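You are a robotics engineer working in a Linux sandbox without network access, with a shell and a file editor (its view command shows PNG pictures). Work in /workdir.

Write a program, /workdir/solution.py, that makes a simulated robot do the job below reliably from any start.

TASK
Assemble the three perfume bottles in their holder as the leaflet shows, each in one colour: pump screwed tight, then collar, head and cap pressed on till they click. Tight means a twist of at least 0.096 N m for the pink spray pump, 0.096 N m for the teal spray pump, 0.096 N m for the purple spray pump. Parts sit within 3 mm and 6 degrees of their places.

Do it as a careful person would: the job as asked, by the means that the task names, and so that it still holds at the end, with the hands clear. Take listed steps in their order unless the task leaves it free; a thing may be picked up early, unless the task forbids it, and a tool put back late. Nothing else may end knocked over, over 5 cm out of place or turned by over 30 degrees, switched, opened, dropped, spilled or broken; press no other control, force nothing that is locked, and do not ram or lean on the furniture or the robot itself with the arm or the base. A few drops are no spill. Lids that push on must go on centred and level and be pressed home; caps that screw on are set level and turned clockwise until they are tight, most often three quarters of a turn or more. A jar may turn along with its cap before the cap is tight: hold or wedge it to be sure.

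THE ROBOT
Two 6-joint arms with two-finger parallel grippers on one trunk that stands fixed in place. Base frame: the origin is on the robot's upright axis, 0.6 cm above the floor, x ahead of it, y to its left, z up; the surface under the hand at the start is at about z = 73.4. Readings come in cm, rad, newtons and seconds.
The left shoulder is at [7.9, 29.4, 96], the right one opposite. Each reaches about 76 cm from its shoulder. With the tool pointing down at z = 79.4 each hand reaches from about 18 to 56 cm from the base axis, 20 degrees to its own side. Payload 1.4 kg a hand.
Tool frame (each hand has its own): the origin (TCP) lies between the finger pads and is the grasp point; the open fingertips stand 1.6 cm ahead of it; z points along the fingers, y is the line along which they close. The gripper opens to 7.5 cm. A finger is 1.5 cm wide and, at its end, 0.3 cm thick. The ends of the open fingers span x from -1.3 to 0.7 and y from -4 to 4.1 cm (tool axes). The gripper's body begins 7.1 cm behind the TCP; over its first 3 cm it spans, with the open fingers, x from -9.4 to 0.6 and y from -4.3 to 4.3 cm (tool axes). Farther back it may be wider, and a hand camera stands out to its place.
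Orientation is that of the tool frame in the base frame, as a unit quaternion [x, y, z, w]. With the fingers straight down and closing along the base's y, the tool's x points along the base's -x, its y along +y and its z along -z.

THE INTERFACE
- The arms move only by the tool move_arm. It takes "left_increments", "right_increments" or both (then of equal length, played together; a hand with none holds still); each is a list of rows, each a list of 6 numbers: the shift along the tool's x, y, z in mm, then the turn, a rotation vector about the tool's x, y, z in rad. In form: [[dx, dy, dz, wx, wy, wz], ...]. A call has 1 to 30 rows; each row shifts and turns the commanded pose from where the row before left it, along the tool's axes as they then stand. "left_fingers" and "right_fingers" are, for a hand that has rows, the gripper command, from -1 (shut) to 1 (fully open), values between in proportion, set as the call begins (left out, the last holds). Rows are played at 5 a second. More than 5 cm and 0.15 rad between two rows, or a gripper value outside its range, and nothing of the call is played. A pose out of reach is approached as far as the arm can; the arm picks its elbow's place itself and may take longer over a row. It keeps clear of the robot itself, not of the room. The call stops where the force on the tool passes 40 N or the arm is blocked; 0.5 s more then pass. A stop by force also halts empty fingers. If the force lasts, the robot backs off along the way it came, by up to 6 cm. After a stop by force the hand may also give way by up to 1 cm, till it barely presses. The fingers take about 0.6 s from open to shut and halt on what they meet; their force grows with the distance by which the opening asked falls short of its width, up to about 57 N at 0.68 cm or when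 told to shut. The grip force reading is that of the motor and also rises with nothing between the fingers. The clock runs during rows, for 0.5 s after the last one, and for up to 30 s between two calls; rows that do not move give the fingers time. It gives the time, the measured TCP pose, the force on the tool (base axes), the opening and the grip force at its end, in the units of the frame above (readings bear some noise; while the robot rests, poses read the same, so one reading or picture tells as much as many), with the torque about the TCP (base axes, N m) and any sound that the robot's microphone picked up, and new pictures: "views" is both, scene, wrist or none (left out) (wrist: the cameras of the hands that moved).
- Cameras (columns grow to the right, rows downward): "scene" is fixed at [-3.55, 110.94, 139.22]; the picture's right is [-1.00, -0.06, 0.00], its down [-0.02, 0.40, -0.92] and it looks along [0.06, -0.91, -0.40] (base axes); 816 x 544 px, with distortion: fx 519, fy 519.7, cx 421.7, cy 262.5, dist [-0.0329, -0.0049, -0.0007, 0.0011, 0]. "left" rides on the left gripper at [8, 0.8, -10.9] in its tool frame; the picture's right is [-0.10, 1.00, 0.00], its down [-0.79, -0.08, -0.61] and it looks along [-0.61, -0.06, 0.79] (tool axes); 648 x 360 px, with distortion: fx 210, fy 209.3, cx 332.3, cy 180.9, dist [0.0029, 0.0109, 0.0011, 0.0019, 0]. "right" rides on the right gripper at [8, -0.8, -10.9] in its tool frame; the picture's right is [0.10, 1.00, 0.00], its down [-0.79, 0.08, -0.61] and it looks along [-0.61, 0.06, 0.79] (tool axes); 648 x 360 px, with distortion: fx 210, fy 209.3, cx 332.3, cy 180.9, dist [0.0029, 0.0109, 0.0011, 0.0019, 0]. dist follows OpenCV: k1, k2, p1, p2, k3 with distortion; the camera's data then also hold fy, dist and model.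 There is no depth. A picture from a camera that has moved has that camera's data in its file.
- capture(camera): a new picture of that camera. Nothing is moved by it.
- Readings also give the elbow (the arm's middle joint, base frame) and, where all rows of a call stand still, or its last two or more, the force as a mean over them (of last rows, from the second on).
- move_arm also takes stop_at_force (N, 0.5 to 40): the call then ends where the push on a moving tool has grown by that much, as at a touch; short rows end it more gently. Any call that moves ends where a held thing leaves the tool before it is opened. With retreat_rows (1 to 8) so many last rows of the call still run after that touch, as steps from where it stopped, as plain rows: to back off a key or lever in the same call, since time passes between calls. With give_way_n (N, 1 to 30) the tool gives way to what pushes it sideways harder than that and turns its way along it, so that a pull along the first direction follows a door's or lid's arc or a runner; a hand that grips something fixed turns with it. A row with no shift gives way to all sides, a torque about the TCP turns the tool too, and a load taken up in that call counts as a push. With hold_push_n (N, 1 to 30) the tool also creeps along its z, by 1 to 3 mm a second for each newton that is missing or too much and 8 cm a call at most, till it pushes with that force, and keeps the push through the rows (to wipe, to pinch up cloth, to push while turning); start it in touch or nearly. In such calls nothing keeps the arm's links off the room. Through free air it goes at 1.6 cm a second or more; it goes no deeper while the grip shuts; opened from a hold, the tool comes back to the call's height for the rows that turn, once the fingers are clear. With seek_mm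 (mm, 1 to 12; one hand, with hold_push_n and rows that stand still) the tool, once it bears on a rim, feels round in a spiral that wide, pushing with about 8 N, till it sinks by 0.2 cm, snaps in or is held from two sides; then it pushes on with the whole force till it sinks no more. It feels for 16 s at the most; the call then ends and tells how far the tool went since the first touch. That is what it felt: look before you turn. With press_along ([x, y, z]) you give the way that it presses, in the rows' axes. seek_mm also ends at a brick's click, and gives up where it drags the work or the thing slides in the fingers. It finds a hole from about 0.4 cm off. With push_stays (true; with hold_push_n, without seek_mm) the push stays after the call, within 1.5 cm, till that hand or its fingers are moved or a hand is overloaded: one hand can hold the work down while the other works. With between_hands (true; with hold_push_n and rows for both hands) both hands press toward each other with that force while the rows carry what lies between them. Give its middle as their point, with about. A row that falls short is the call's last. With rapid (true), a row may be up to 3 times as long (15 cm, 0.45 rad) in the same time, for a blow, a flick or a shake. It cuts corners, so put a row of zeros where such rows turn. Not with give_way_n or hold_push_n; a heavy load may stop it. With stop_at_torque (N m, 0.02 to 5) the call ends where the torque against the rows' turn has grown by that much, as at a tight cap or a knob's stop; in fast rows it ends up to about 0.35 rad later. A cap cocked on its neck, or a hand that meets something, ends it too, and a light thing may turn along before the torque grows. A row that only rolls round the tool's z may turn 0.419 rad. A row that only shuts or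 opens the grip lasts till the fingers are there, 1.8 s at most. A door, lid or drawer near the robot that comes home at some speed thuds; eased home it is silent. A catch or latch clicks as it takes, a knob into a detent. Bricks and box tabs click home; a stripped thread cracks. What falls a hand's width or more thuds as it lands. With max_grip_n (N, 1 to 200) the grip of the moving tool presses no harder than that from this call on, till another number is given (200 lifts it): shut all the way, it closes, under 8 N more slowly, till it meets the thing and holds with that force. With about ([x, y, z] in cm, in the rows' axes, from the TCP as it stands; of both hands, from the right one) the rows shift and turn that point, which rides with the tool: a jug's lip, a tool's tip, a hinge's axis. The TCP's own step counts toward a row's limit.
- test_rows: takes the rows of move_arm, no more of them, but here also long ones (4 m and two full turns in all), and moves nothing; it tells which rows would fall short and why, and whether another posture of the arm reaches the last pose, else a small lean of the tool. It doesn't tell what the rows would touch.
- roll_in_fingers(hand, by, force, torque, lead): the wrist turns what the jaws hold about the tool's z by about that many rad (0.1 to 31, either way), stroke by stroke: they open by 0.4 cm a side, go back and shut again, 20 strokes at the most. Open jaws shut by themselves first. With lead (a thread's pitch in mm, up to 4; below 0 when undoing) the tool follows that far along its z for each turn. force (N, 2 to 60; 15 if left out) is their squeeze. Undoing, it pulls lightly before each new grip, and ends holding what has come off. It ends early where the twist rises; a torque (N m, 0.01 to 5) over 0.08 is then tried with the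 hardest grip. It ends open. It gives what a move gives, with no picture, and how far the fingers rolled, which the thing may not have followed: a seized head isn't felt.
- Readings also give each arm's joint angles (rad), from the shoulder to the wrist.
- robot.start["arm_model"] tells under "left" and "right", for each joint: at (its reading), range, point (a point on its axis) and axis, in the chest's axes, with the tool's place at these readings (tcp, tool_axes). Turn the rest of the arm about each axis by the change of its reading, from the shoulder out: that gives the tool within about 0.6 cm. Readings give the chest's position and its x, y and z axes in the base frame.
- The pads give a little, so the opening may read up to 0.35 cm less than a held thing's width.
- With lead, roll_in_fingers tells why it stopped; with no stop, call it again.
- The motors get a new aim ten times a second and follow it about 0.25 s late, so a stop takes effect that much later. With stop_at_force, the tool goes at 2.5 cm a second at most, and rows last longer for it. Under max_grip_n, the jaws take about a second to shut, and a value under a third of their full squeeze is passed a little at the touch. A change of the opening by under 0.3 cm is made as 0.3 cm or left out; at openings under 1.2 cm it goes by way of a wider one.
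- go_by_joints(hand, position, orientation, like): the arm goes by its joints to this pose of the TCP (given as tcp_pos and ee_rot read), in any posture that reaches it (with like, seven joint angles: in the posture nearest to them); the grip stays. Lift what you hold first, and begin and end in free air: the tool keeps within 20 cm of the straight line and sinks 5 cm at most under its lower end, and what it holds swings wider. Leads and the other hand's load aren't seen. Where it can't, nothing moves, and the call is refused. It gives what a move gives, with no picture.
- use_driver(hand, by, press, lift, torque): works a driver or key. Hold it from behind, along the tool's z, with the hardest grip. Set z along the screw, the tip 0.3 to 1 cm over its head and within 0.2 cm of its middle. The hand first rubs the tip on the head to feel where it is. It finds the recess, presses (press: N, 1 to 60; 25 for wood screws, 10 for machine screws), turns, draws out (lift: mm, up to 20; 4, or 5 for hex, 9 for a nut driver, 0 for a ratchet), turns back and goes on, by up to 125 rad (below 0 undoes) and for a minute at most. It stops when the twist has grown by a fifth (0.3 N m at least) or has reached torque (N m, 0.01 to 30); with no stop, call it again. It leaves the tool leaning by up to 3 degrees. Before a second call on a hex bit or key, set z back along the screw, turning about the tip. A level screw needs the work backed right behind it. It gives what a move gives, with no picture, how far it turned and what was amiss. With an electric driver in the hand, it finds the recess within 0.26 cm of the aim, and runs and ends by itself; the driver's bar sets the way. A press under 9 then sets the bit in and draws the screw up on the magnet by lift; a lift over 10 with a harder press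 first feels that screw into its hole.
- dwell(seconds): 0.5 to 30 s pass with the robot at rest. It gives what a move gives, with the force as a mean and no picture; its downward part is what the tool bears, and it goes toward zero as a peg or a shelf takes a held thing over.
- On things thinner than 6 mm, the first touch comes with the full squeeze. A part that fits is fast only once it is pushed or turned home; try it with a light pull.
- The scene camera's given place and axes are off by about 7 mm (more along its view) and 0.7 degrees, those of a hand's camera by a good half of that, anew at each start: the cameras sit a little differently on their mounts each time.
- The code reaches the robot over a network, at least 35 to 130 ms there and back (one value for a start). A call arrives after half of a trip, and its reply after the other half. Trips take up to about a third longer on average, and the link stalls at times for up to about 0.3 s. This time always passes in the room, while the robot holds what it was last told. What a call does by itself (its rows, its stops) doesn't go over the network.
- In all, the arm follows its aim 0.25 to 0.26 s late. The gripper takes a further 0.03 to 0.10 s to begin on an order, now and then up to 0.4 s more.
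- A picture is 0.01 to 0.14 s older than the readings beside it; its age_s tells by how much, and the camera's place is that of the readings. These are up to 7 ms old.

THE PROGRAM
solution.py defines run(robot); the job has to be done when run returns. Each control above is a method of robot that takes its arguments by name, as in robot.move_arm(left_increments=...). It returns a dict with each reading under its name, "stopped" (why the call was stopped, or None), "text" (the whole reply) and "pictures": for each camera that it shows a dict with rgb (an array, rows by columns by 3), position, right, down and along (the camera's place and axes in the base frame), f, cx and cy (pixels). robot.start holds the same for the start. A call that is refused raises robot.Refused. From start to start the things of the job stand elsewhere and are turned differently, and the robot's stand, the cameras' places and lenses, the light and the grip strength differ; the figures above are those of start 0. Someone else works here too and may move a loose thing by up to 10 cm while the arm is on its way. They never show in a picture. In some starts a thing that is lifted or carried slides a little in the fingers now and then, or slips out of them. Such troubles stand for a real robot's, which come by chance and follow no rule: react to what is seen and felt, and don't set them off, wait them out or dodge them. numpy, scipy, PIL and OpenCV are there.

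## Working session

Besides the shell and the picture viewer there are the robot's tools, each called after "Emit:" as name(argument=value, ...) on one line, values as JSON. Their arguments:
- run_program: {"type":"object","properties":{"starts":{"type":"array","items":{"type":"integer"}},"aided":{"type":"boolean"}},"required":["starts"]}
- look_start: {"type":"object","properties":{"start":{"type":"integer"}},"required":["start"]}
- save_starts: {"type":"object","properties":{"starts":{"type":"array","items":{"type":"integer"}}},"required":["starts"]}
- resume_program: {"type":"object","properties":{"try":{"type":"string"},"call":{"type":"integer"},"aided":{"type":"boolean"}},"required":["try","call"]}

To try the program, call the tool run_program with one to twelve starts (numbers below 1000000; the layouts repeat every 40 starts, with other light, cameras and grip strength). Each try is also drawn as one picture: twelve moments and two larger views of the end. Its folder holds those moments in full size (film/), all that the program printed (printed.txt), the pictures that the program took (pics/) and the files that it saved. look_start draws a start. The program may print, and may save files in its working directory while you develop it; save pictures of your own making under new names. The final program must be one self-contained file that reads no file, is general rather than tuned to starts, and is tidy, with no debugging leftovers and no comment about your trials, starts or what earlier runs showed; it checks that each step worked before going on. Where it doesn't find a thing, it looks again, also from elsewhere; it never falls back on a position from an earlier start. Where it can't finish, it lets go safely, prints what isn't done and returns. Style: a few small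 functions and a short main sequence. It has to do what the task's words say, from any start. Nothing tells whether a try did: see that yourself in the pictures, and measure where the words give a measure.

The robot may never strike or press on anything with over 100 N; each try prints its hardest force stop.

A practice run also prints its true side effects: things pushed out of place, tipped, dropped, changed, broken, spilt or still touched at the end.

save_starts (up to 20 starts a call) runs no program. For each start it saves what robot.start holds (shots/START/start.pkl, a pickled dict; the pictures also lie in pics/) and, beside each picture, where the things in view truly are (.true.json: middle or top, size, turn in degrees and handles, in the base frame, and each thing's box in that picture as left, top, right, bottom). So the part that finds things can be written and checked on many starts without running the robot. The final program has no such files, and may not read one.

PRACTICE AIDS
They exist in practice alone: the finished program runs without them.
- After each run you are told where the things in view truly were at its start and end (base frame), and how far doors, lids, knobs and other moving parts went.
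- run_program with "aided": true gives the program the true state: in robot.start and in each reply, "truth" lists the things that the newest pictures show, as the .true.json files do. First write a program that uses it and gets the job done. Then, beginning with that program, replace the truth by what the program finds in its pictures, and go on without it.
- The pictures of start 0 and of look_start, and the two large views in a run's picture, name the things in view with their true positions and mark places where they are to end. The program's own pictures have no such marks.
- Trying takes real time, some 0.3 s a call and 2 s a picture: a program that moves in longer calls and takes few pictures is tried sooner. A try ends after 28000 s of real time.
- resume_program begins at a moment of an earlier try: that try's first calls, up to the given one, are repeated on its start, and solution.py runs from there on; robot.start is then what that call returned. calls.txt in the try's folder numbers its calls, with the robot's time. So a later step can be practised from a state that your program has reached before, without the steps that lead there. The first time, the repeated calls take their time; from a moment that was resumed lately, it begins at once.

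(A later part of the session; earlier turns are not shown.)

```bash
cd /workdir && cat src/h_handle.py
```

```text
# ---------------------------------------------------------------- handling

GRIP_FORCE, SCREW_GRIP, PRESS_GRIP, USUAL_PUSH, MOST_PUSH = 25, 30, 40, 21, 29  # N
TIGHT = 0.096 + 0.05  # N m: the twist that is asked for, and what the wrist's friction adds to its reading
STROKE_STEP = np.pi / 18
THREAD = 6 * np.pi  # rad from where a pump rests loosely to where it is tight
NUDGED = np.array([0.15, 0.15, 0.02, 0.005, 0.005, 0.04])  # doubt about a part that the jaws have just met or left
CARRIED = np.array([0.015, 0.003, 0.015, 0.001, 0.004, 0.001])  # the same, in the hand's axes, for one in the jaws
SLID = np.array([0.2, 0.01, 0.2, 0.005, 0.07, 0.005])  # and for one that has slid in them
# Heights above its seat at which a part can catch on a rim, and the steps in which to feel for the opening.
RIMS = {"bottle": [(1.55, 0.13)], "pump": [(4.7, 0.3), (1.45, 0.12)], "collar": [(1.45, 0.08)],
        "head": [(0.2, 0.12)], "cap": [(1.25, 0.1)]}
FEELERS = np.array([[0, 0], [-1, 0], [1, 0], [0, 0.6], [0, -0.6], [-2, 0], [2, 0], [0, 0], [1, 0.8], [-1, -0.8],
                    [1, -0.8], [-1, 0.8], [3, 0], [-3, 0]])  # along and across the camera's view


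def pocket(world, colour):
    offset = [0, POCKET_STEP * (1 - COLOURS.index(colour)), POCKET_FLOOR]
    return world.things["pale", "holder"].frame @ pose(offset, rot(Z * np.pi / 2))


def seat(world, thing):
    """The place where a part comes to rest before it is screwed or pressed home."""
    if thing.kind == "bottle":
        return pocket(world, thing.colour)
    return pose(apply(world.things[thing.colour, "bottle"].frame, SEATS[thing.kind][0] * Z))


def is_seated(world, thing):
    off, margin = inv(seat(world, thing)) @ thing.frame, 1.0 if thing.kind == "pump" else 0.4
    return norm(off[:2, 3]) < margin and -1.2 < off[2, 3] < margin and off[2, 2] > 0.99


def track(world, arm, thing, deviations):
    """Look at a part and, if it fits badly, try whether it has moved farther. Tells whether it is there."""
    world.doubt(str(thing), deviations)
    shares = arm.look()
    for factor in (1, 2.5) if thing in shares else ():
        shares = world.refit(arm.picture, shares, [thing], str(thing), factor * (SLID if thing.arm else 0.4 * LYING))
    return shares.get(thing, 1) > 0.25


def reach(world, arm, thing, grip):
    """Bring the open jaws down round a part."""
    def above(height):
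        return raised(thing.frame @ grip, height)

    def check(doubt):
        if not track(world, arm, thing, doubt * STANDING):
            world.lose(thing)
            raise Trouble(f"the {thing} isn't where it was")
        if thing.tumbled and is_reversed(world, arm.picture, thing):
            world.add(end_for_end(thing), 0.2 * STANDING)
            raise Trouble(f"the {thing} lies the other way round")
        let_rest(world, thing)

    arm.tried.append(above(0))
    travel(world, arm, above(HOVER))
    check(0.1)
    if not np.isfinite(rate(world, arm, above(0), width(thing, grip) + 0.2, own_parts(world, thing), [0.2])):
        raise Trouble(f"there is less room round the {thing} than it seemed")
    arm.slide(above(4.5), 2, opening=opening_for(thing, grip))
    check(0.03)
    arm.settle(above(3.5), 0.15)
    arm.slide(above(0.7))
    arm.look()
    arm.settle(above(0), 0.1)
    if norm(gap(arm.hand, above(0))[:3]) > 0.7:
        raise Trouble(f"the {arm.side} hand doesn't get to the {thing}")
    arm.look()


def own_parts(world, thing):
    """The things that the hand may come close to when it has this part."""
    return [thing, world.things.get((thing.colour, "bottle"))] if thing.arm or thing.frame[2, 3] > 5 else [thing]


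def shut(arm, size, force):
    arm.play([arm.command] * 7, opening=0, max_grip_n=force)
    if not max(size - 0.55, 0.04) < arm.opening < size + 0.18:
        raise Trouble(f"the {arm.side} jaws shut to {arm.opening} cm on something {size:.1f} cm wide")


def centre(world, thing):
    """The jaws hold a part in their middle and square to them."""
    axes = thing.place[:3, :3]
    across = axes @ axes[1].round() if thing.kind == "bottle" else unit(Y - axes[1, 2] * axes[:, 2])
    thing.place = pose(axes=rot(np.cross(across, Y))) @ thing.place
    thing.place[1, 3] = 0
    world.fade(world.slots[str(thing)][1::2], 0)
    world.doubt(str(thing), [0, 0.03, 0, 0.01, 0, 0.01])


def grasp(world, arm, thing, grip):
    reach(world, arm, thing, grip)
    thing.handled, thing.turned = True, 0
    shut(arm, width(thing, grip), GRIP_FORCE)
    track(world, arm, thing, NUDGED)
    world.hand_over(thing, arm)
    centre(world, thing)
    arm.least_opening, arm.clicks = max(arm.opening - 0.6, arm.opening / 2), 0


def check_hold(world, arm):
    return track(world, arm, arm.held, CARRIED)


def pick(world, arm, thing, grip):
    grasp(world, arm, thing, grip)
    arm.slide(raised(arm.hand, HOVER), 2)
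    check_hold(world, arm)


def rate_places(world, arm, place):
    """The scores of the hand poses that bring the held part to a place, and these poses."""
    thing = arm.held
    hands = place @ symmetries(thing) @ inv(thing.place)
    return rate(world, arm, hands, arm.opening + JAW_ROOM, own_parts(world, thing), (0.4, 2, 5, HOVER - 1)), hands


def carry(world, arm, place):
    """Take the held part to above a place. Gives the turn about its own axis that suits the arm."""
    thing, (scores, hands) = arm.held, rate_places(world, arm, place)
    if not np.isfinite(scores.max()):
        raise Trouble(f"the {thing} can't be set down as it is held")
    arm.tried.append(hands[scores.argmax()])
    travel(world, arm, shifted(arm.tried[-1], HOVER * Z))
    check_hold(world, arm)
    return symmetries(thing)[scores.argmax()]


def lower(arm, goal, rim, depth):
    """Creep down toward a pose, keeping to its line till the rim is passed, until the part rests or is deep enough."""
    def lag():
        return arm.reading[2, 3] - arm.command[2, 3]

    first_lag = free_lag = lag()
    arm.slack, most_force = arm.aim() - arm.posture.joints, max(arm.force[2], 0) + 5
    for _ in range(80):
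        off = gap(arm.hand, goal)
        over = -off[2] - rim
        if over > 0.15:
            free_lag = min(lag(), first_lag + 0.9)
        if -off[2] < depth or lag() - free_lag > (0.6 if over > -0.45 else 1.0) or arm.force[2] > most_force:
            break
        astray = norm(off[:2]) > 0.05 and -0.2 < over < 0.3 and lag() - free_lag < 0.3
        twist = off * np.r_[[0.6 * (over > -0.45)] * 2, 0, [0.3] * 3] - np.r_[(0.03 if astray else 0.15) * Z, 0, 0, 0]
        arm.drive([arm.aim() + arm.change_to(nudge(arm.hand, twist))])
    return arm.hand[2, 3] - goal[2, 3]


def wiggle(arm):
    """Twist the held part to and fro, so that it slips off an edge that it rests on."""
    axis, turns = pose(arm.held.middle), pose(axes=rot(np.outer(0.11 * np.sin(np.arange(1, 9) * np.pi / 4), Z)))
    arm.drive([arm.aim() + arm.change_to(hand) for hand in axis @ turns @ inv(axis) @ arm.hand])


def press(arm, force):
    """Push the held part down, harder and harder. Tells whether it has clicked."""
    goal = arm.hand
    arm.play([arm.command] * 2, opening=0, max_grip_n=PRESS_GRIP)
    for _ in range(force // 2):
        off = gap(arm.hand, goal)
        if arm.clicks or arm.force[2] > force or off[2] > 2.2:
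            break
        straighten = arm.change_to(nudge(arm.hand, off * [0.5, 0.5, 0, 0.5, 0.5, 0.5]))
        arm.drive([arm.aim() + straighten + arm.strain(3)] * 2)
    arm.relax()
    return arm.clicks > 0


def sticks(world, arm):
    """Lift the held part a little, and tell whether its bottle comes along."""
    bottle, low = world.things[arm.held.colour, "bottle"], arm.hand
    foot = bottle.frame[2, 3]
    arm.settle(shifted(low, 0.8 * Z), 0.15)
    track(world, arm, bottle, [0.1, 0.1, 0.5, 0.02, 0.02, 0.02])
    lifted = bottle.frame[2, 3] > foot + 0.3
    if lifted:
        lower(arm, low, 0, -1)
        track(world, arm, bottle, [0.1, 0.1, 0.5, 0.02, 0.02, 0.02])
    return lifted


def press_home(world, arm):
    """Press the held part on. Where it sticks half way, let it right itself, grip it anew and press harder."""
    thing = arm.held
    thing.presses += 1
    force = USUAL_PUSH if thing.presses % 4 else MOST_PUSH
    if not press(arm, force) and sticks(world, arm):
        for _ in range(3):
            arm.play([arm.command] * 3, opening=arm.opening + JAW_ROOM)
            shut(arm, arm.opening - JAW_ROOM, GRIP_FORCE)
            if press(arm, MOST_PUSH):
                return True
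        world.hand_over(thing, None)
        raise Trouble(f"the {thing} sticks but doesn't click")
    if force == MOST_PUSH and not arm.clicks:
        raise Trouble(f"the {thing} doesn't go on as it is held")
    return arm.clicks > 0


def insert(world, arm, spin):
    """Lower the held part onto its seat, feeling for the opening where it catches; press it home if it clicks."""
    thing = arm.held

    def goal(height, aside=(0, 0)):
        across = arm.hand[:3, 1]
        shift = height * Z + aside[0] * np.cross(across, Z) + aside[1] * across
        return shifted(seat(world, thing) @ spin @ inv(thing.place), shift)

    def enter(rim, aside):
        arm.settle(goal(rim + 0.7, aside), 0.1)
        check_hold(world, arm)
        arm.settle(goal(rim + 0.45, aside), 0.08)
        passed = rim - (1.3 if rim > 2 else 0.7)
        height = lower(arm, goal(0, aside), rim, passed if rim > 2 else -1)
        if thing.kind in KINDS[2:] and height < 0.9:
            if height > 0.3:
                wiggle(arm)
            return press_home(world, arm)
        if height > passed or rim < 2:
            arm.relax()
        if thing.kind == "bottle" and 0.28 < height < passed:
            raise Trouble(f"the {thing} hangs askew")
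        return height < passed

    arm.slide(goal(5.8 if thing.kind == "pump" else 3.8), 2)
    if not check_hold(world, arm) and thing.kind != "head":  # the fingers hide most of a head
        raise Trouble(f"the {thing} has shifted in the jaws")
    for rim, step in RIMS[thing.kind]:
        arm.slide(goal(rim + 0.9), 0.5)
        if not any(enter(rim, step * feeler) for feeler in FEELERS):
            raise Trouble(f"the {thing} doesn't go home")


def withdraw(world, arm, thing):
    """Open the jaws and rise."""
    arm.play([arm.command] * 3, opening=arm.opening + 2 * JAW_ROOM)
    track(world, arm, thing, NUDGED + [0, 0, 0.1, 0, 0, 0])
    arm.slide(shifted(arm.hand, 4 * Z), 1.5)
    track(world, arm, thing, 0.3 * NUDGED)
    arm.slide(shifted(arm.hand, (HOVER - 4) * Z), 2.5)
    if not track(world, arm, thing, 0.3 * NUDGED):
        world.lose(thing)


def put_down(world, arm, place):
    thing = arm.held
    goal = place @ carry(world, arm, place) @ inv(thing.place)
    arm.slide(shifted(goal, 1.2 * Z), 2)
    arm.look()
    height = lower(arm, goal, 0, -1)
    arm.relax()
    if height > 1.5:
        raise Trouble(f"the {thing} doesn't get down to the table")
    world.hand_over(thing, None)
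    world.doubt(str(thing), 0.3 * LYING * [0, 0, 1, 1, 1, 0])
    let_rest(world, thing)
    withdraw(world, arm, thing)


def plan_strokes(world, pump):
    """The arm and the grips along the longest clockwise stroke that it can give a pump."""
    choices = shifted(grips(pump)[::-1, :len(TILTS)][:, np.abs(TILTS) < 1], 0.3 * Z)
    best, most = None, 0
    for arm in world.arms:
        scores = rate(world, arm, seat(world, pump) @ choices, 3.2, own_parts(world, pump), (-0.6, 2, 5, HOVER))
        for way, start in zip(*np.nonzero(np.isfinite(scores.T))):
            order = (start + np.arange(16)) % len(choices)
            worst = np.minimum.accumulate(scores[order, way])
            worth = (worst + 3 * (-choices[0, way, 2, 2] - 1)) * np.sqrt(np.arange(16) + 1e-9)
            if worth.max() > most and worth.argmax() > 2:
                best, most = (arm, choices[order[:worth.argmax() + 1], way]), worth.max()
    if not best:
        raise Trouble(f"no arm can turn the {pump}")
    return best


def stroke(arm, pump, path):
    """Grip the pump, turn it, let go and turn back. Tells whether the twist showed it to be tight."""
    hands = pose(pump.frame[:3, 3]) @ path
    arm.settle(hands[0], 0.1)
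    slack = arm.aim() - arm.exact_joints(arm.hand)
    joints = np.array([arm.exact_joints(hand) + slack for hand in hands])
    shut(arm, width(pump, path[0]), SCREW_GRIP)
    done, hard = 1, []
    while done < len(joints) and sum(hard[-4:]) < 3:
        steps = joints[done:done + (1 if any(hard[-2:]) else 4)]
        arm.drive(steps + arm.strain(2))
        hard.append(arm.moment[2] > TIGHT)
        done += len(steps)
        pump.turned += len(steps) * STROKE_STEP
    arm.play([arm.command] * 3, opening=arm.opening + 2 * JAW_ROOM)
    arm.drive(joints[:done][::-1])
    return sum(hard[-4:]) >= 3


def screw(world, pump):
    """Turn a pump down its thread, stroke by stroke, till it is tight."""
    bottle = world.things[pump.colour, "bottle"]
    arm, path = plan_strokes(world, pump)
    pump.place = pose(pump.place[:3, 3])
    reach(world, arm, pump, path[0])
    while pump.turned < 2 * THREAD:
        tight = stroke(arm, pump, path)
        world.doubt(str(bottle), 0.3 * NUDGED * [1, 1, 0, 0, 0, 1])
        world.doubt(str(pump), [0.05, 0.05, 0.08, 0, 0, 0])
        world.constrain(pump, seat(world, pump), [0.02, 0.02, 9, 0.01, 0.01, 9], bottle)
        arm.look()
        if tight and (pump.turned > 0.9 * THREAD or local(bottle.frame, pump.frame[:3, 3])[2] < np.mean(SEATS["pump"])):
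            world.fasten(pump)
            return withdraw(world, arm, bottle)
    raise Trouble(f"the {pump} doesn't get tight")
```

```bash
cd /workdir && cat src/i_job.py src/d_world.py
```

```text
# ---------------------------------------------------------------- the job

def with_bottles(world):
    """The room with stand-ins for the finished bottles in the holder."""
    later = copy.copy(world)
    later.things = dict(world.things)
    for colour in COLOURS:
        later.things[colour, "finished"] = Thing("bottle", colour, pocket(world, colour))
        later.things[colour, "finished"].join(Thing("cap", colour))
    return later


def loose_parts(world):
    return [thing for thing in world.things.values()
            if thing.kind in KINDS and not (thing.kind == "bottle" and is_seated(world, thing))]


def will_be_shut_in(world, thing):
    level(thing)
    return Holds(with_bottles(world), thing, thing.frame, loose_parts(world)).scores.max() < 2


def plan_move(world, thing, aside=False):
    """A part's next move, and whether that goes to its seat rather than to a better place on the table."""
    let_rest(world, thing)
    level(thing)
    frame = shifted(pocket(world, thing.colour), SEATS.get(thing.kind, [0])[0] * Z)
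    source = Holds(world, thing, thing.frame, own_parts(world, thing))
    target = Holds(world, thing, frame, [world.things.get((thing.colour, "bottle"))], awkward=False)
    move = Move(world, source, target)
    if aside or move.score < 4:
        detour, score = plan_detour(with_bottles(world) if aside else world, thing, source, target)
        if aside or score > move.score:
            return detour, False
    return move if np.isfinite(move.score) else None, True


def parts_near(world, thing, balls):
    """The other loose parts that come close to these balls, the nearest first."""
    gaps = {other: (other.distance(balls[..., :3]) - balls[..., 3]).min() for other in loose_parts(world)}
    return sorted((other for other in gaps if gaps[other] < 0.8 and other is not thing), key=gaps.get)


def blockers(world, thing, frame):
    """The loose parts that are where the hand would best hold a part at this place."""
    holds = Holds(world, thing, frame, loose_parts(world) + own_parts(world, thing.at(frame)))
    best = Move(world, holds, holds)
    hands = np.array([raised(frame @ best.grip, rise) for rise in (0, 2, 5)])
    return parts_near(world, thing, best.arm.balls(hands, opening_for(thing, best.grip))[0]) if best.score > -np.inf else []


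def set_aside(world, things):
    """Take the first of these parts that can be gripped to a free place, or else one that is in their way."""
    for thing in things:
        move = plan_move(world, thing, aside=True)[0]
        if move:
            pick(world, move.arm, thing, move.grip)
            return put_down(world, move.arm, move.target)
        things += [other for other in blockers(world, thing, thing.frame) if other not in things]
    raise Trouble("there is no room for the jaws")


def advance(world, thing):
    """Do the next thing that brings a part nearer to being home."""
    place = seat(world, thing)
    if thing.kind == "pump" and is_seated(world, thing) and thing.turned < 2 * THREAD:
        return screw(world, thing)
    if in_the_way := parts_near(world, thing, as_balls(apply(place, thing.skin) + np.arange(3)[:, None, None] * Z)):
        return set_aside(world, in_the_way)
    move, to_seat = plan_move(world, thing)
    if not move:
        return set_aside(world, blockers(world, thing, thing.frame) + blockers(world, thing, place))
    pick(world, move.arm, thing, move.grip)
    if not to_seat:
        return put_down(world, move.arm, move.target)
    insert(world, move.arm, carry(world, move.arm, seat(world, thing)))
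    world.hand_over(thing, None)
    if thing.kind in KINDS[2:]:
        world.fasten(thing)
        thing = world.things[thing.colour, "bottle"]
    else:
        world.doubt(str(thing), [0, 0, 0.1, 0.03, 0.03, 0])
        world.constrain(thing, upright(thing.frame, seat(world, thing)[2, 3]), [9, 9, 0.02, 0.002, 0.002, 9])
    withdraw(world, move.arm, thing)


def upright(frame, height):
    return nudge(frame, np.r_[0, 0, height - frame[2, 3], np.cross(frame[:3, 2], Z)])


def steps_left(world):
    """The parts that are not home, in the leaflet's order."""
    return [(colour, kind) for kind in KINDS for colour in COLOURS if (colour, kind) in world.lost
            or (colour, kind) in world.things and not (kind == "bottle" and is_seated(world, world.things[colour, kind]))]


def free_hand(world, arm):
    """After a trouble: put down what the hand still holds, or let go of what it touches, and rise."""
    thing = arm.held
    if thing and thing.kind in KINDS[2:] and arm.clicks:
        world.fasten(thing)
    elif thing and arm.opening < arm.least_opening:
        world.lose(thing)
    if not arm.held:
        arm.play([arm.command] * 3, opening=max(arm.opening + 2 * JAW_ROOM * (arm.squeeze > 3), 2))
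    if arm.hand[2, 3] < 15:
        arm.slide(shifted(arm.hand, min(HOVER, 16 - arm.hand[2, 3]) * Z), 1.5)
    if arm.held:
        track(world, arm, thing, 4 * CARRIED)
        put_down(world, arm, safe_place(world, arm, thing))


def safe_place(world, arm, thing):
    """A place on the table for the held part: at rest if may be, or else just as it hangs."""
    axes = thing.frame[:3, :3]
    for rests, least in itertools.product((thing.rests(), [pose(-(thing.skin @ axes[2]).min() * Z, axes)]), (2, -np.inf)):
        for place in free_places(world, thing, rests):
            if rate_places(world, arm, place)[0].max() > least:
                return place
    raise Trouble(f"there is no place for the {thing}")


def attempt(world, step, work):
    """Clear up after earlier troubles; then look for the part or, if its place is known, work on it."""
    try:
        for arm in world.arms:
            if arm.held or arm.hand[2, 3] < HOVER or arm.squeeze > 3:
                free_hand(world, arm)
        for thing in [thing for thing in world.things.values() if thing.kind in KINDS and thing.misses > 3]:
            world.lose(thing)
        for needed in (step, (step[0], "bottle")):
            if needed in world.lost:
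                return search(world, *needed)
        if step in world.things:
            work(world, world.things[step])
        for arm in world.arms:
            arm.tried.clear()
    except Trouble as trouble:
        print(f"Trying again, since {trouble}.")


def fetch_early(world):
    """Find the parts that haven't shown yet, and bring out those that the bottles would shut in."""
    for kind, colour in itertools.product(KINDS, COLOURS):
        for _ in range(4):
            thing = world.things.get((colour, kind))
            if thing and (kind == "bottle" or not will_be_shut_in(world, thing)):
                break
            attempt(world, (colour, kind), lambda world, thing: set_aside(world, [thing]))


def assemble(world):
    """Work through the steps. Of the parts of one kind, the one that has had the fewest tries comes next."""
    tries = collections.Counter()
    while steps := [step for step in steps_left(world) if all(tries[step[0], kind] < 12 for kind in KINDS)]:
        step = min((step for step in steps if step[1] == steps[0][1]), key=lambda step: tries[step] // 3)
        if world.lost and step not in world.lost and not tries[step]:
            attempt(world, next(iter(world.lost)), None)
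        else:
            attempt(world, step, advance)
        tries[step] += 1


def withdraw_hands(world):
    """End with empty hands, away from the work."""
    for arm in 2 * world.arms:
        try:
            free_hand(world, arm)
            park(world, arm)
        except Trouble as trouble:
            print(f"A hand isn't clear yet, since {trouble}.")


def run(robot):
    world = World(robot)
    try:
        survey(world)
        fetch_early(world)
        assemble(world)
    except Trouble as trouble:
        print(f"Stopping, since {trouble}.")
    withdraw_hands(world)
    missing = [f"{colour} {kind}" for colour, kind in steps_left(world)]
    print("Not done: " + ", ".join(missing) if missing else "All three bottles are assembled.")

# ---------------------------------------------------------------- the model of the room

STANDING = np.array([1, 1, 0.01, 0.002, 0.002, 0.2])  # doubt about a thing that stands on the table
LYING = np.array([1, 1, 0.5, 0.15, 0.15, 0.15])


class World:
    """All things and both arms' errors, with one joint covariance."""

    def __init__(self, robot):
        self.covariance = np.zeros((0, 0))
        self.slots = {}
        self.things = {}
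        self.lost = {(colour, kind): Thing(kind, colour) for kind in KINDS for colour in COLOURS}
        self.overview = []  # pictures of the whole table
        self.arms = [Arm(robot, side, self) for side in SHOULDERS]

    def doubt(self, owner, deviations, anew=False):
        """Add to the uncertainty of an arm or a thing, or set it anew."""
        if owner not in self.slots:
            self.slots[owner] = len(self.covariance) + np.arange(len(deviations))
            self.covariance = np.pad(self.covariance, (0, len(deviations)))
        slot = self.slots[owner]
        if anew:
            self.fade(slot, 0)
        self.covariance[slot, slot] += np.square(deviations)

    def fade(self, slot, factor):
        self.covariance[slot] *= factor
        self.covariance[:, slot] *= factor

    def add(self, thing, deviations):
        self.things[thing.colour, thing.kind] = thing
        self.lost.pop((thing.colour, thing.kind), None)
        self.doubt(str(thing), deviations, anew=True)

    def lose(self, thing):
        self.lost[thing.colour, thing.kind] = self.things.pop((thing.colour, thing.kind)).at(thing.frame)

    def fasten(self, part):
        self.things[part.colour, "bottle"].join(self.things.pop((part.colour, part.kind)))

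    def correct(self, step):
        for arm in self.arms:
            arm.correct(step[self.slots[arm]])
        for thing in self.things.values():
            thing.place = nudge(thing.place, step[self.slots[str(thing)]])

    def constrain(self, thing, frame, deviations, support=None):
        """Correct the model by knowing how a thing rests on the table or on another thing."""
        slopes = self.thing_slopes(thing)
        if support:
            slopes -= lever(frame[:3, 3] - support.frame[:3, 3]) @ self.thing_slopes(support)
        spread = self.covariance @ slopes.T
        gain = spread @ inv(slopes @ spread + np.diag(np.square(deviations)))
        self.correct(gain @ gap(thing.frame, frame))
        self.covariance = self.covariance - gain @ spread.T

    def hand_slopes(self, arm, posture, point):
        """Twist of a point that rides with the hand, by all unknowns."""
        slopes = np.zeros((6, len(self.covariance)))
        slopes[:, self.slots[arm]] = lever(point - arm.true_hand(posture)[:3, 3]) @ arm.error_slopes(posture)
        return slopes

    def thing_slopes(self, thing):
        slopes, axes = np.zeros((6, len(self.covariance))), np.eye(3)
        if thing.arm:
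            slopes, axes = self.hand_slopes(thing.arm, thing.arm.posture, thing.frame[:3, 3]), thing.arm.hand[:3, :3]
        slopes[:, self.slots[str(thing)]] = np.kron(np.eye(2), axes)
        return slopes

    def hand_over(self, thing, arm):
        """From now on the thing rides with this arm's hand or, given None, rests where it is."""
        slot, before = self.slots[str(thing)], self.thing_slopes(thing)
        thing.place, thing.arm = inv(arm.hand) @ thing.frame if arm else thing.frame, arm
        after, change = self.thing_slopes(thing), np.eye(len(self.covariance))
        change[slot] += after[:, slot].T @ (before - after)
        self.covariance = change @ self.covariance @ change.T

    def outlines(self, picture):
        camera = picture.camera
        return [Outline(thing, picture, camera) for thing in self.things.values()]

    def matches(self, picture, covariance, widest, reach):
        """Each visible thing's match, with the slopes of its twist against the camera."""
        outlines = self.outlines(picture)
        camera_slopes = self.hand_slopes(picture.arm, picture.posture, np.zeros(3))
        for outline in outlines:
            outline.keep(outline.in_sight(outline.points, outlines))
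            if len(outline.points) >= 10:
                slopes = self.thing_slopes(outline.thing) - lever(outline.thing.frame[:3, 3]) @ camera_slopes
                moves = outline.slopes(outline.points, outline.normals)
                spread = np.sqrt(np.max((moves @ (slopes @ covariance @ slopes.T) * moves).sum(1)) + 1e-6)
                yield Match(outline, outlines, min(3 * spread, widest), reach), slopes

    def observe(self, picture):
        """Correct the model by a picture. Gives, for things in view, the share of outline that fits."""
        size = len(self.covariance)
        change, covariance, matches = np.zeros(size), self.covariance, []
        for widest, reach in ((24, 4), (12, 4), (0, 3), (0, 2), (0, 2)):
            matches = list(self.matches(picture, covariance, widest, reach))
            matrix, vector = np.zeros((size, size)), np.zeros(size)
            for match, slopes in matches:
                if match.found and (reach > 2 or match.share > 0.3):
                    matrix += slopes.T @ match.matrix @ slopes
                    vector += slopes.T @ match.vector
            covariance = np.linalg.solve(np.eye(size) + self.covariance @ matrix, self.covariance)
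            step = covariance @ (vector + matrix @ change) - change
            change += step
            self.correct(step)
        self.covariance = (covariance + covariance.T) / 2
        for match, _ in matches:
            match.thing.misses = 0 if match.filled > 0.25 else match.thing.misses + match.plain
        return {match.thing: match.share for match, _ in matches}

    def refit(self, picture, shares, things, owner, deviations):
        """Where things fit a picture badly, try with more doubt about an arm or a thing; undo that unless it helps."""
        def fit(shares):
            return np.mean([shares.get(thing, 0) for thing in things])

        if not things or fit(shares) > 0.3:
            return shares
        states, covariance = {each: vars(each).copy() for each in (*self.arms, *self.things.values())}, self.covariance.copy()
        self.doubt(owner, deviations)
        better = self.observe(picture)
        if fit(better) > fit(shares) + 0.25:
            return better
        self.covariance = covariance
        for each, state in states.items():
            vars(each).update(state)
        return shares

    def clearance(self, balls, skip=(), table=True):
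        """Least distance of each set of balls (centre and radius) from the table and the things on it."""
        points, radii = balls[..., :3], balls[..., 3]
        room = (points[..., 2] - radii).min(-1) + (0 if table else np.inf)
        for thing in self.things.values():
            if thing not in skip and not thing.arm:
                size = 20 if thing.kind == "holder" or thing.kind == "block" else 30 if thing.kind == "leaflet" else 8
                near = np.square(points - thing.middle).sum(-1) < np.square(size + radii)
                distances = np.full(radii.shape, np.inf)
                distances[near] = thing.distance(points[near]) - radii[near]
                room = np.minimum(room, distances.min(-1) - (0.7 if thing.kind == "leaflet" else 0))
        return room
```

```bash
cd /workdir && cat src/g_plan.py && cat tmp/ed.py && cat src/dev_log.py && cat tmp/sum.sh
```

```text
# ---------------------------------------------------------------- planning

TILTS = np.radians([*range(-132, 133, 6), 44, 46])  # finer where the hand reaches farthest
# Where a part may be gripped: the height of the pads on it, and the least height for the fingertips.
GRIP_HEIGHTS = {"bottle": (3.8, 2.5), "pump": (0.85, -0.1), "collar": (1.2, 0.6), "head": (0.9, 0.2), "cap": (2.2, 1.0)}
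ROD_HEIGHTS = (-2.0, -3.5, 2.45)  # a pump may be shifted by its tube or stem, too
JAW_ROOM = 0.55  # between each open jaw and the part
HOVER = 9.0  # the hand comes down on its work from this far above


def grips(thing):
    """Hand poses in a part's frame, by turn about the part and by the way it sits in the hand."""
    axes = tool_axes(0.0, TILTS)
    finger = np.vstack(np.linspace(finger_corners(0)[0, :3], finger_corners(0)[0, 1:4], 4)).reshape(-1, 3)
    height, least = GRIP_HEIGHTS[thing.kind]
    drop = ((finger - PAD) @ axes[:, 2].T).min(0)
    ways = pose(np.outer(np.maximum(height, least - np.maximum(drop, -1)), Z) - axes @ PAD, axes)
    ways = np.vstack([shifted(ways, offset * X) for offset in (0, 0.35, -0.35)])
    if thing.kind == "pump":
        more = np.vstack([pose(height * Z - axes @ (1.35 * PAD), axes) for height in ROD_HEIGHTS])
        ways = np.vstack([ways, more[thing.prisms[0].distance(apply(more, finger)).min(1) > 0.1]])
    if thing.kind == "bottle":
        ways = np.vstack(spins(4)[:2, None] @ ways)
    return symmetries(thing)[:, None] @ ways


def symmetries(thing):
    return spins(2 if thing.kind == "bottle" else 36)


def width(thing, grip):
    """A part's width between the jaws."""
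    if thing.kind == "pump" and not -1 < apply(grip, PAD)[2] < 2:
        return 2 * thing.rods[0].radius
    return 2 * thing.prisms[0 if thing.kind == "bottle" else -1].half[int(abs(grip[1, 1]) > 0.7)]


def awkwardness(thing, grip):
    """A grip that is off centre, or worse, on a pump's rod, is only good for shifting the part."""
    return 1.5 if width(thing, grip) < 1 else 0.7 if norm(apply(grip, PAD)[:2]) > 0.1 else 0


def opening_for(thing, grip):
    size = width(thing, grip)
    return size + (1.3 if size > 1 and awkwardness(thing, grip) else 2) * JAW_ROOM


def raised(hands, height):
    """Hand poses shifted upward in the plane between the jaws."""
    return shifted(hands, height * unit(Z - hands[..., 2, 1, None] * hands[..., :3, 1]))


def rate(world, arm, hands, opening, skip, rises=(0, 2, 5, HOVER)):
    """How well the arm can come down to each pose from above; minus infinity if it can't."""
    flat = hands.reshape(-1, 4, 4)
    scores = np.where((np.abs(flat[:, 2, 1]) < 0.55) & (flat[:, 2, 2] < -0.3), 1.0, -1.0)
    live = np.flatnonzero(scores > 0)
    for rise in rises if len(live) else ():
        scores[live] = np.minimum(scores[live], (arm.joints_for(raised(flat[live], rise))[1] - 0.06) / 0.3)
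    for rise in rises:
        live = np.flatnonzero(scores > 0)
        if len(live):
            balls, room = arm.balls(raised(flat[live], rise), opening)
            is_tip = np.zeros(balls.shape[1], bool)
            is_tip[:len(hand_balls(0))] = hand_balls(0)[:, 2] > -1
            room = np.min([room, world.clearance(balls[:, is_tip], skip, table=False) - 0.1,
                           world.clearance(balls[:, ~is_tip], skip) - 0.4], axis=0)
            scores[live] = np.minimum(scores[live], np.where(balls[:, is_tip, 2].min(1) > 0.03, room, -1))
    joints = np.abs(arm.joints_for(flat)[0])
    ease = 2 * np.sqrt(np.abs(scores)) - 1.5 * (flat[:, 2, 2] + np.abs(flat[:, 2, 1])) - joints[:, 4:] @ [0.3, 0.1]
    for tried in arm.tried:
        ease -= 1.5 * np.exp(-norm((flat - tried) * [1, 1, 1, 0.25], axis=(1, 2)))
    return np.where(scores > 0, ease, -np.inf).reshape(hands.shape[:-2])


def level(thing):
    """Spin a round part's frame so that level jaws can take it even where it lies on its side."""
    axis = thing.place[:3, 2]
    if thing.kind != "bottle" and abs(axis[2]) < 0.95:
        across = unit(np.cross(Z, axis))
        thing.place = pose(thing.place[:3, 3], np.c_[np.cross(across, axis), across, axis])


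class Holds:
    """For a part at some place: the best grip and its score, by arm and by the way it sits in the hand."""

    def __init__(self, world, thing, frame, skip=(), only=None, awkward=True):
        choices = grips(thing)
        styles = np.array([(opening_for(thing, grip), awkwardness(thing, grip)) for grip in choices[0]])
        scores = np.full((len(world.arms), *choices.shape[:2]), -np.inf)
        for (index, arm), (opening, penalty) in itertools.product(enumerate(world.arms), np.unique(styles, axis=0)):
            some = (styles == (opening, penalty)).all(1) & (only is None or np.isfinite(only.scores[index]))
            if some.any() and (awkward or not penalty):
                scores[index][:, some] = rate(world, arm, frame @ choices[:, some], opening, [thing, *skip]) - penalty
        self.frame, self.scores = frame, scores.max(1)
        self.grips = choices[scores.argmax(1), np.arange(len(styles))]


class Move:
    """The best way for one arm to take a part from one place to another."""

    def __init__(self, world, source, target):
        scores = source.scores + target.scores
        best = np.unravel_index(scores.argmax(), scores.shape)
        self.score, self.arm, self.grip, self.target = scores[best], world.arms[best[0]], source.grips[best], target.frame


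def free_places(world, thing, rests):
    """Places on the bare table where a part could be put down, the roomiest first."""
    holder = world.things["pale", "holder"].frame
    points = apply(holder, np.array(list(itertools.product(range(-20, 13, 2), range(-16, 30, 2), [0.0]))))
    room = world.clearance(as_balls(points + Z)[:, None], [thing], table=False)
    bare = votes(world.overview, points[:, None] + 2 * SHAPES["cap"][0].corners[:32:4], "wooden").mean(1) > 0.7
    worth = np.minimum(room, 8) - 0.15 * norm(points - [33, 0, 0], axis=1)
    usable = bare & (room > 3.5)
    points = points[usable][np.argsort(-worth[usable])]
    while len(points):
        for rest in rests:
            for turn in spins(8)[:8 if abs(rest[2, 2]) < 0.9 else 4 if thing.kind == "bottle" else 1]:
                place = pose(points[0]) @ turn @ rest
                if world.clearance(as_balls(apply(place, thing.skin)), [thing], table=False) > 1.5:
                    yield place
        points = points[norm(points - points[0], axis=1) > 5]


def plan_detour(world, thing, source, target):
    """The best move to a place on the table from which the part can go on to its target, and their score."""
    best, most = None, -np.inf
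    for rests in (thing.rests()[:1], thing.rests()[1:]):
        for count, place in enumerate(free_places(world, thing, rests) if np.isfinite(source.scores.max()) else ()):
            if count > 24 and most > 0:
                return best, most
            first = Move(world, source, Holds(world, thing, place, only=source))
            onward = Move(world, Holds(world, thing, place, only=target), target)
            score = first.score + max(onward.score, -10) - 7.5
            if score > most and norm(gap(thing.frame, place) * [1, 1, 1, 4, 4, 4]) > 4:
                best, most = first, score
    return best, most


def is_free(world, arm, waypoints, margin):
    hands = arm.hands_at(arm.joint_path(waypoints, 0.6))
    balls, room = arm.balls(hands, arm.opening)
    if arm.held:
        balls = np.hstack([balls, as_balls(apply(hands @ arm.held.place, arm.held.skin))])
    room = np.minimum(room + 1, world.clearance(balls))
    steps = 0.2 * np.arange(len(room))
    return (room > np.minimum(margin, np.minimum(room[0] + steps, room[-1] + steps[::-1]) - 0.3)).all()


def fly(world, arm, hand):
    """Take the hand to a pose through free air, by way of another posture if need be."""
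    start, end = arm.posture.joints, arm.exact_joints(hand)
    ways = [[start, end]]
    for share in (0.3, 0.6, 1.0):
        high = [joints + share * (np.r_[joints[0], 0.1, -0.25, 1.3, 0, joints[5]] - joints) for joints in (start, end)]
        ways += [[start, np.mean(high, axis=0), end], [start, *high, end]]
    for margin, way in itertools.product((2.5, 1.0), ways):
        if is_free(world, arm, way, margin):
            return arm.follow(way[1:])
    raise Trouble(f"the {arm.side} arm has no free way")


def park(world, arm):
    side = np.sign(arm.shoulder[1])
    hand = pose([27, side * 42, 23], tool_axes(side * 0.4, 0.1))
    if norm(gap(arm.hand, hand)) > 4:
        fly(world, arm, hand)


def travel(world, arm, hand):
    """Get the other arm out of the way and take this one to a pose."""
    for other in world.arms:
        if other is not arm:
            park(world, other)
    fly(world, arm, hand)


# ---------------------------------------------------------------- looking around

# Poses (x, y, z, yaw, tilt) from which the left hand sees its half of the table; the right one mirrors them.
VIEWS = [(25, 38, 19, 1.4, -0.1), (26, 24, 19, 1.5, 0), (28, 38, 20, 0, -0.2), (27, 22, 20, -0.3, -0.25),
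         (26, 4, 18, -0.3, -0.15), (33, 6, 19, -1.2, 0), (38, 10, 18, 0, 0), (38, 20, 18, 0.8, 0),
         (40, 30, 18, -1.2, 0), (40, 32, 18, -0.2, 0)]


def survey(world):
    """Look over the table with both hands, and find the fixtures and the parts."""
    for rise, turn in ((0, 0), (2, 0.25)):
        for arm in world.arms:
            side = np.sign(arm.shoulder[1])
            for x, y, z, yaw, tilt in VIEWS:
                travel(world, arm, pose([x, side * y, z + rise], tool_axes(side * (yaw - turn), tilt)))
                world.overview.append(arm.snap())
            arm.calibrate_mount([picture for picture in world.overview if picture.arm is arm])
        if find_fixtures(world, world.overview):
            find_parts(world, world.overview)
            for _ in range(2):
                review(world, world.overview)
            return
    raise Trouble("the holder is nowhere to be seen")


def look_over(world, point, turn):
    """Take a picture of a point of the table from as near as an arm gets, if one does."""
    yaws, tilts, backs = (grid.ravel() for grid in np.meshgrid(np.arange(-1.8, 1.9, 0.3), [-0.2, 0, 0.3, 0.6], [0, 6, 12]))
    hands = pose(point + 13 * Z - rot(np.outer(yaws, Z))[:, :, 0] * backs[:, None], tool_axes(yaws, tilts))
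    scores = np.array([rate(world, arm, hands, arm.opening, (), (-2, 0)) for arm in world.arms])
    scores += 0.5 * np.cos(yaws - turn) - 0.03 * backs
    index, best = np.unravel_index(scores.argmax(), scores.shape)
    if not np.isfinite(scores.max()):
        return []
    travel(world, world.arms[index], hands[best])
    world.arms[index].look()
    return [world.arms[index].picture]


def search(world, colour, kind):
    """Look for a part all over the bench, first where it was last, or else far from the hands."""
    holder, last = world.things["pale", "holder"].frame, world.lost[colour, kind].place[:3, 3] * [1, 1, 0]
    points = apply(holder, np.array(list(itertools.product((-17, 0, 15), (-30, -12, 6, 24, 40), [0]))))
    points = [last, *points[np.argsort(norm(points - last, axis=1))]] if last.any() else points[np.argsort(-points[:, 0])]
    pictures = []
    for point in points:
        pictures = pictures[-4:] + look_over(world, point, -0.9) + look_over(world, point, 0.9)
        if pictures and find_parts(world, pictures):
            replay(world, pictures[::-1])
        if (colour, kind) in world.things:
            return
    raise Trouble(f"the {colour} {kind} is nowhere to be seen")
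def sub(f,a,b):
    f='/workdir/src/'+{'a':'a_geom','b':'b_things','c':'c_vision','d':'d_world','e':'e_arm','f':'f_find','g':'g_plan','h':'h_handle','i':'i_job','v':'dev_log'}[f]+'.py'
    s=open(f).read()
    if isinstance(a,tuple):
        assert s.count(a[0])==1,(a[0],s.count(a[0]));i=s.index(a[0]);j=s.index(a[1],i+1) if a[1] else len(s);s=s[:i]+b+s[j:]
    else:
        assert s.count(a)==1,(f,a,s.count(a));s=s.replace(a,b)
    open(f,'w').write(s)

import pickle, time, traceback, functools, builtins
np.set_printoptions(precision=2,suppress=True,linewidth=170)
NAMES={'bottle':'perfume bottle','pump':'spray pump','collar':'bottle collar','head':'spray head','cap':'bottle cap'}
class Rec:
    def __init__(s,robot):
        s._r=robot;s.start=robot.start;s.Refused=robot.Refused;s.n=0;s.f=open('log.pkl','wb');pickle.dump(('start',{},robot.start),s.f);s.truth={t['name']:t for t in robot.start.get('truth',[])}
    def __getattr__(s,name):
        if name.startswith('_'): raise AttributeError(name)
        def call(**k):
            o=getattr(s._r,name)(**k);s.n+=1;pickle.dump((name,k,o),s.f);s.f.flush()
            s.truth.update({t['name']:t for t in o.get('truth') or []})
            x={k:v for k,v in o.items() if not k.startswith(('left','right','chest','time','text','truth','pictures','head pan','stops so')) and v}
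            if x or 'out of reach' in o['text']:note('  !',x,'reach' if 'out of reach' in o['text'] else '')
            return o
        return call
NOTES=None
def note(*a):
    global NOTES
    NOTES=NOTES or open('notes.txt','w')
    builtins.print(f'[{REC.n}]',*a,file=NOTES,flush=True)
def print(*a): note('PRINT',*a)
OVER=None
_look=Arm.look
def _dev_look(self):
    global OVER
    r=_look(self);OVER=OVER or open('over.pkl','wb')
    p=self.picture;O=self.world.outlines(p);D=[]
    for o in O:
        if len(o.points):
            D.append((o.pixels.astype(np.float16),o.in_sight(o.points,O)))
            if o.thing.kind=='pump':
                q=p.project(apply(o.view,np.outer(np.arange(-4.27,2.5,.42),Z)));D.append((q,np.zeros(len(q),bool)))
    pickle.dump((REC.n,D),OVER);OVER.flush()
    low={str(k):(round(float(v),2),k.misses) for k,v in r.items() if (v<.45 and k.arm) or (k.misses>2 and k.kind in KINDS)}
    if low:note('  low',low)
    return r
Arm.look=_dev_look
_refit=World.refit
def _dev_refit(w,p,shares,things,owner,d):
    h=p.arm.hand;f=things[0].frame if things else 0
    r=_refit(w,p,shares,things,owner,d)
    if r is not shares:note('  REFIT',getattr(owner,'side',owner),np.round([np.mean([x.get(t,0) for t in things]) for x in(shares,r)],2),gap(h,p.arm.hand) if owner is p.arm else gap(f,things[0].frame))
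    return r
World.refit=_dev_refit
def tru(t):
    x=REC.truth.get(t.colour+' '+NAMES[t.kind]);b=REC.truth.get(t.colour+' perfume bottle')
    if not x or not b:return ''
    if x is b: return f"T {x['centre']} tilt {x['tilt']}"
    return f"T {np.array(x['centre'][:2])-b['centre'][:2]} top {x['foot_top_z'][1]-b['foot_top_z'][0]:.1f} yaw {x['yaw']} tilt {x['tilt']} btilt {b['tilt']}"
def save(w):
    def th(t):return {k:v for k,v in vars(t).items() if k not in('arm','prisms','rods')}|dict(arm=t.arm and t.arm.side,prisms=[vars(p) for p in t.prisms],rods=[vars(p) for p in t.rods])
    d=dict(cov=w.covariance,slots={(k.side if isinstance(k,Arm) else k):v for k,v in w.slots.items()},
      arms=[{k:(v if k not in('world','posture','robot','picture') else None) for k,v in vars(a).items()}|{'pj':a.posture.joints,'pl':a.posture.lash} for a in w.arms],
      things=[th(t) for t in w.things.values()],lost=[th(t) for t in w.lost.values()])
    pickle.dump((REC.n,d),SAVES);SAVES.flush()
def hook(name,before=None,after=None):
    f=globals()[name]
    def g(*a,**k):
        if before:before(*a,**k)
        r=f(*a,**k)
        if after:after(r,*a,**k)
        return r
    globals()[name]=g
def lean(h):return round(float(np.degrees(np.arctan2(-h[2,0],-h[2,2]))))
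hook('advance',lambda w,t:(save(w),note('ADVANCE',t,t.middle,f'up {t.frame[2,2]:.2f} cpu {time.process_time():.0f}')))
hook('search',lambda w,c,k:(save(w),note('SEARCH',c,k)))
hook('find_part',None,lambda r,w,p,t:(r[0]<.5 or REC.n>60) and note('  found',t,round(r[0],2),r[1].middle,round(r[1].frame[2,2],1)))
hook('plan_move',None,lambda r,w,t,aside=False:note('  plan',t,*((round(r[0].score,1),r[0].arm.side,'seat' if r[1] else r[0].target[:3,3],'lean',lean(t.frame@r[0].grip),'rel',lean(r[0].grip),'w',width(t,r[0].grip)) if r[0] else ['NONE'])))
hook('pick',None,lambda r,w,a,t,g:note('  picked',a.opening,a.squeeze,gap(inv(g),t.place)))
hook('lower',None,lambda r,a,g,rim,d:note('  lower',*(gap(g,a.hand)[:3]*10).round(1),tru(a.held)))
hook('wiggle',None,lambda r,a:note('  wiggle',tru(a.held)))
hook('sticks',None,lambda r,w,a:note('  sticks',r,tru(a.held)))
hook('press',None,lambda r,a,f:note('  press',r,f,a.opening,tru(a.held)))
hook('plan_strokes',None,lambda r,w,p:note('  strokes',r[0].side,len(r[1]),lean(r[1][0])))
hook('stroke',None,lambda r,a,p,path:(r or p.turned>21) and note('  stroke',r,round(p.turned,1),local(a.world.things[p.colour,'bottle'].frame,p.frame[:3,3]),tru(p)))
_run=run
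def run(robot):
    global REC,SAVES
    REC=Rec(robot);SAVES=open('saves.pkl','wb')
    try:_run(REC)
    except Exception:note(traceback.format_exc())
    note('END',f'cpu {time.process_time():.0f}')
#!/bin/bash
for d in /workdir/runs/$1; do echo "== $(basename $d)"; grep -E "PRINT|SEARCH|Error|NONE|END|reach$|press False|REFIT" $d/notes.txt | sed 's/PRINT Trying again, since//; s/T \[.*//; s/was stopped.*hand): //; s/; the commanded.*//' | grep -v -E "END|All three" | cut -c1-130 | head -${2:-12}; done
```

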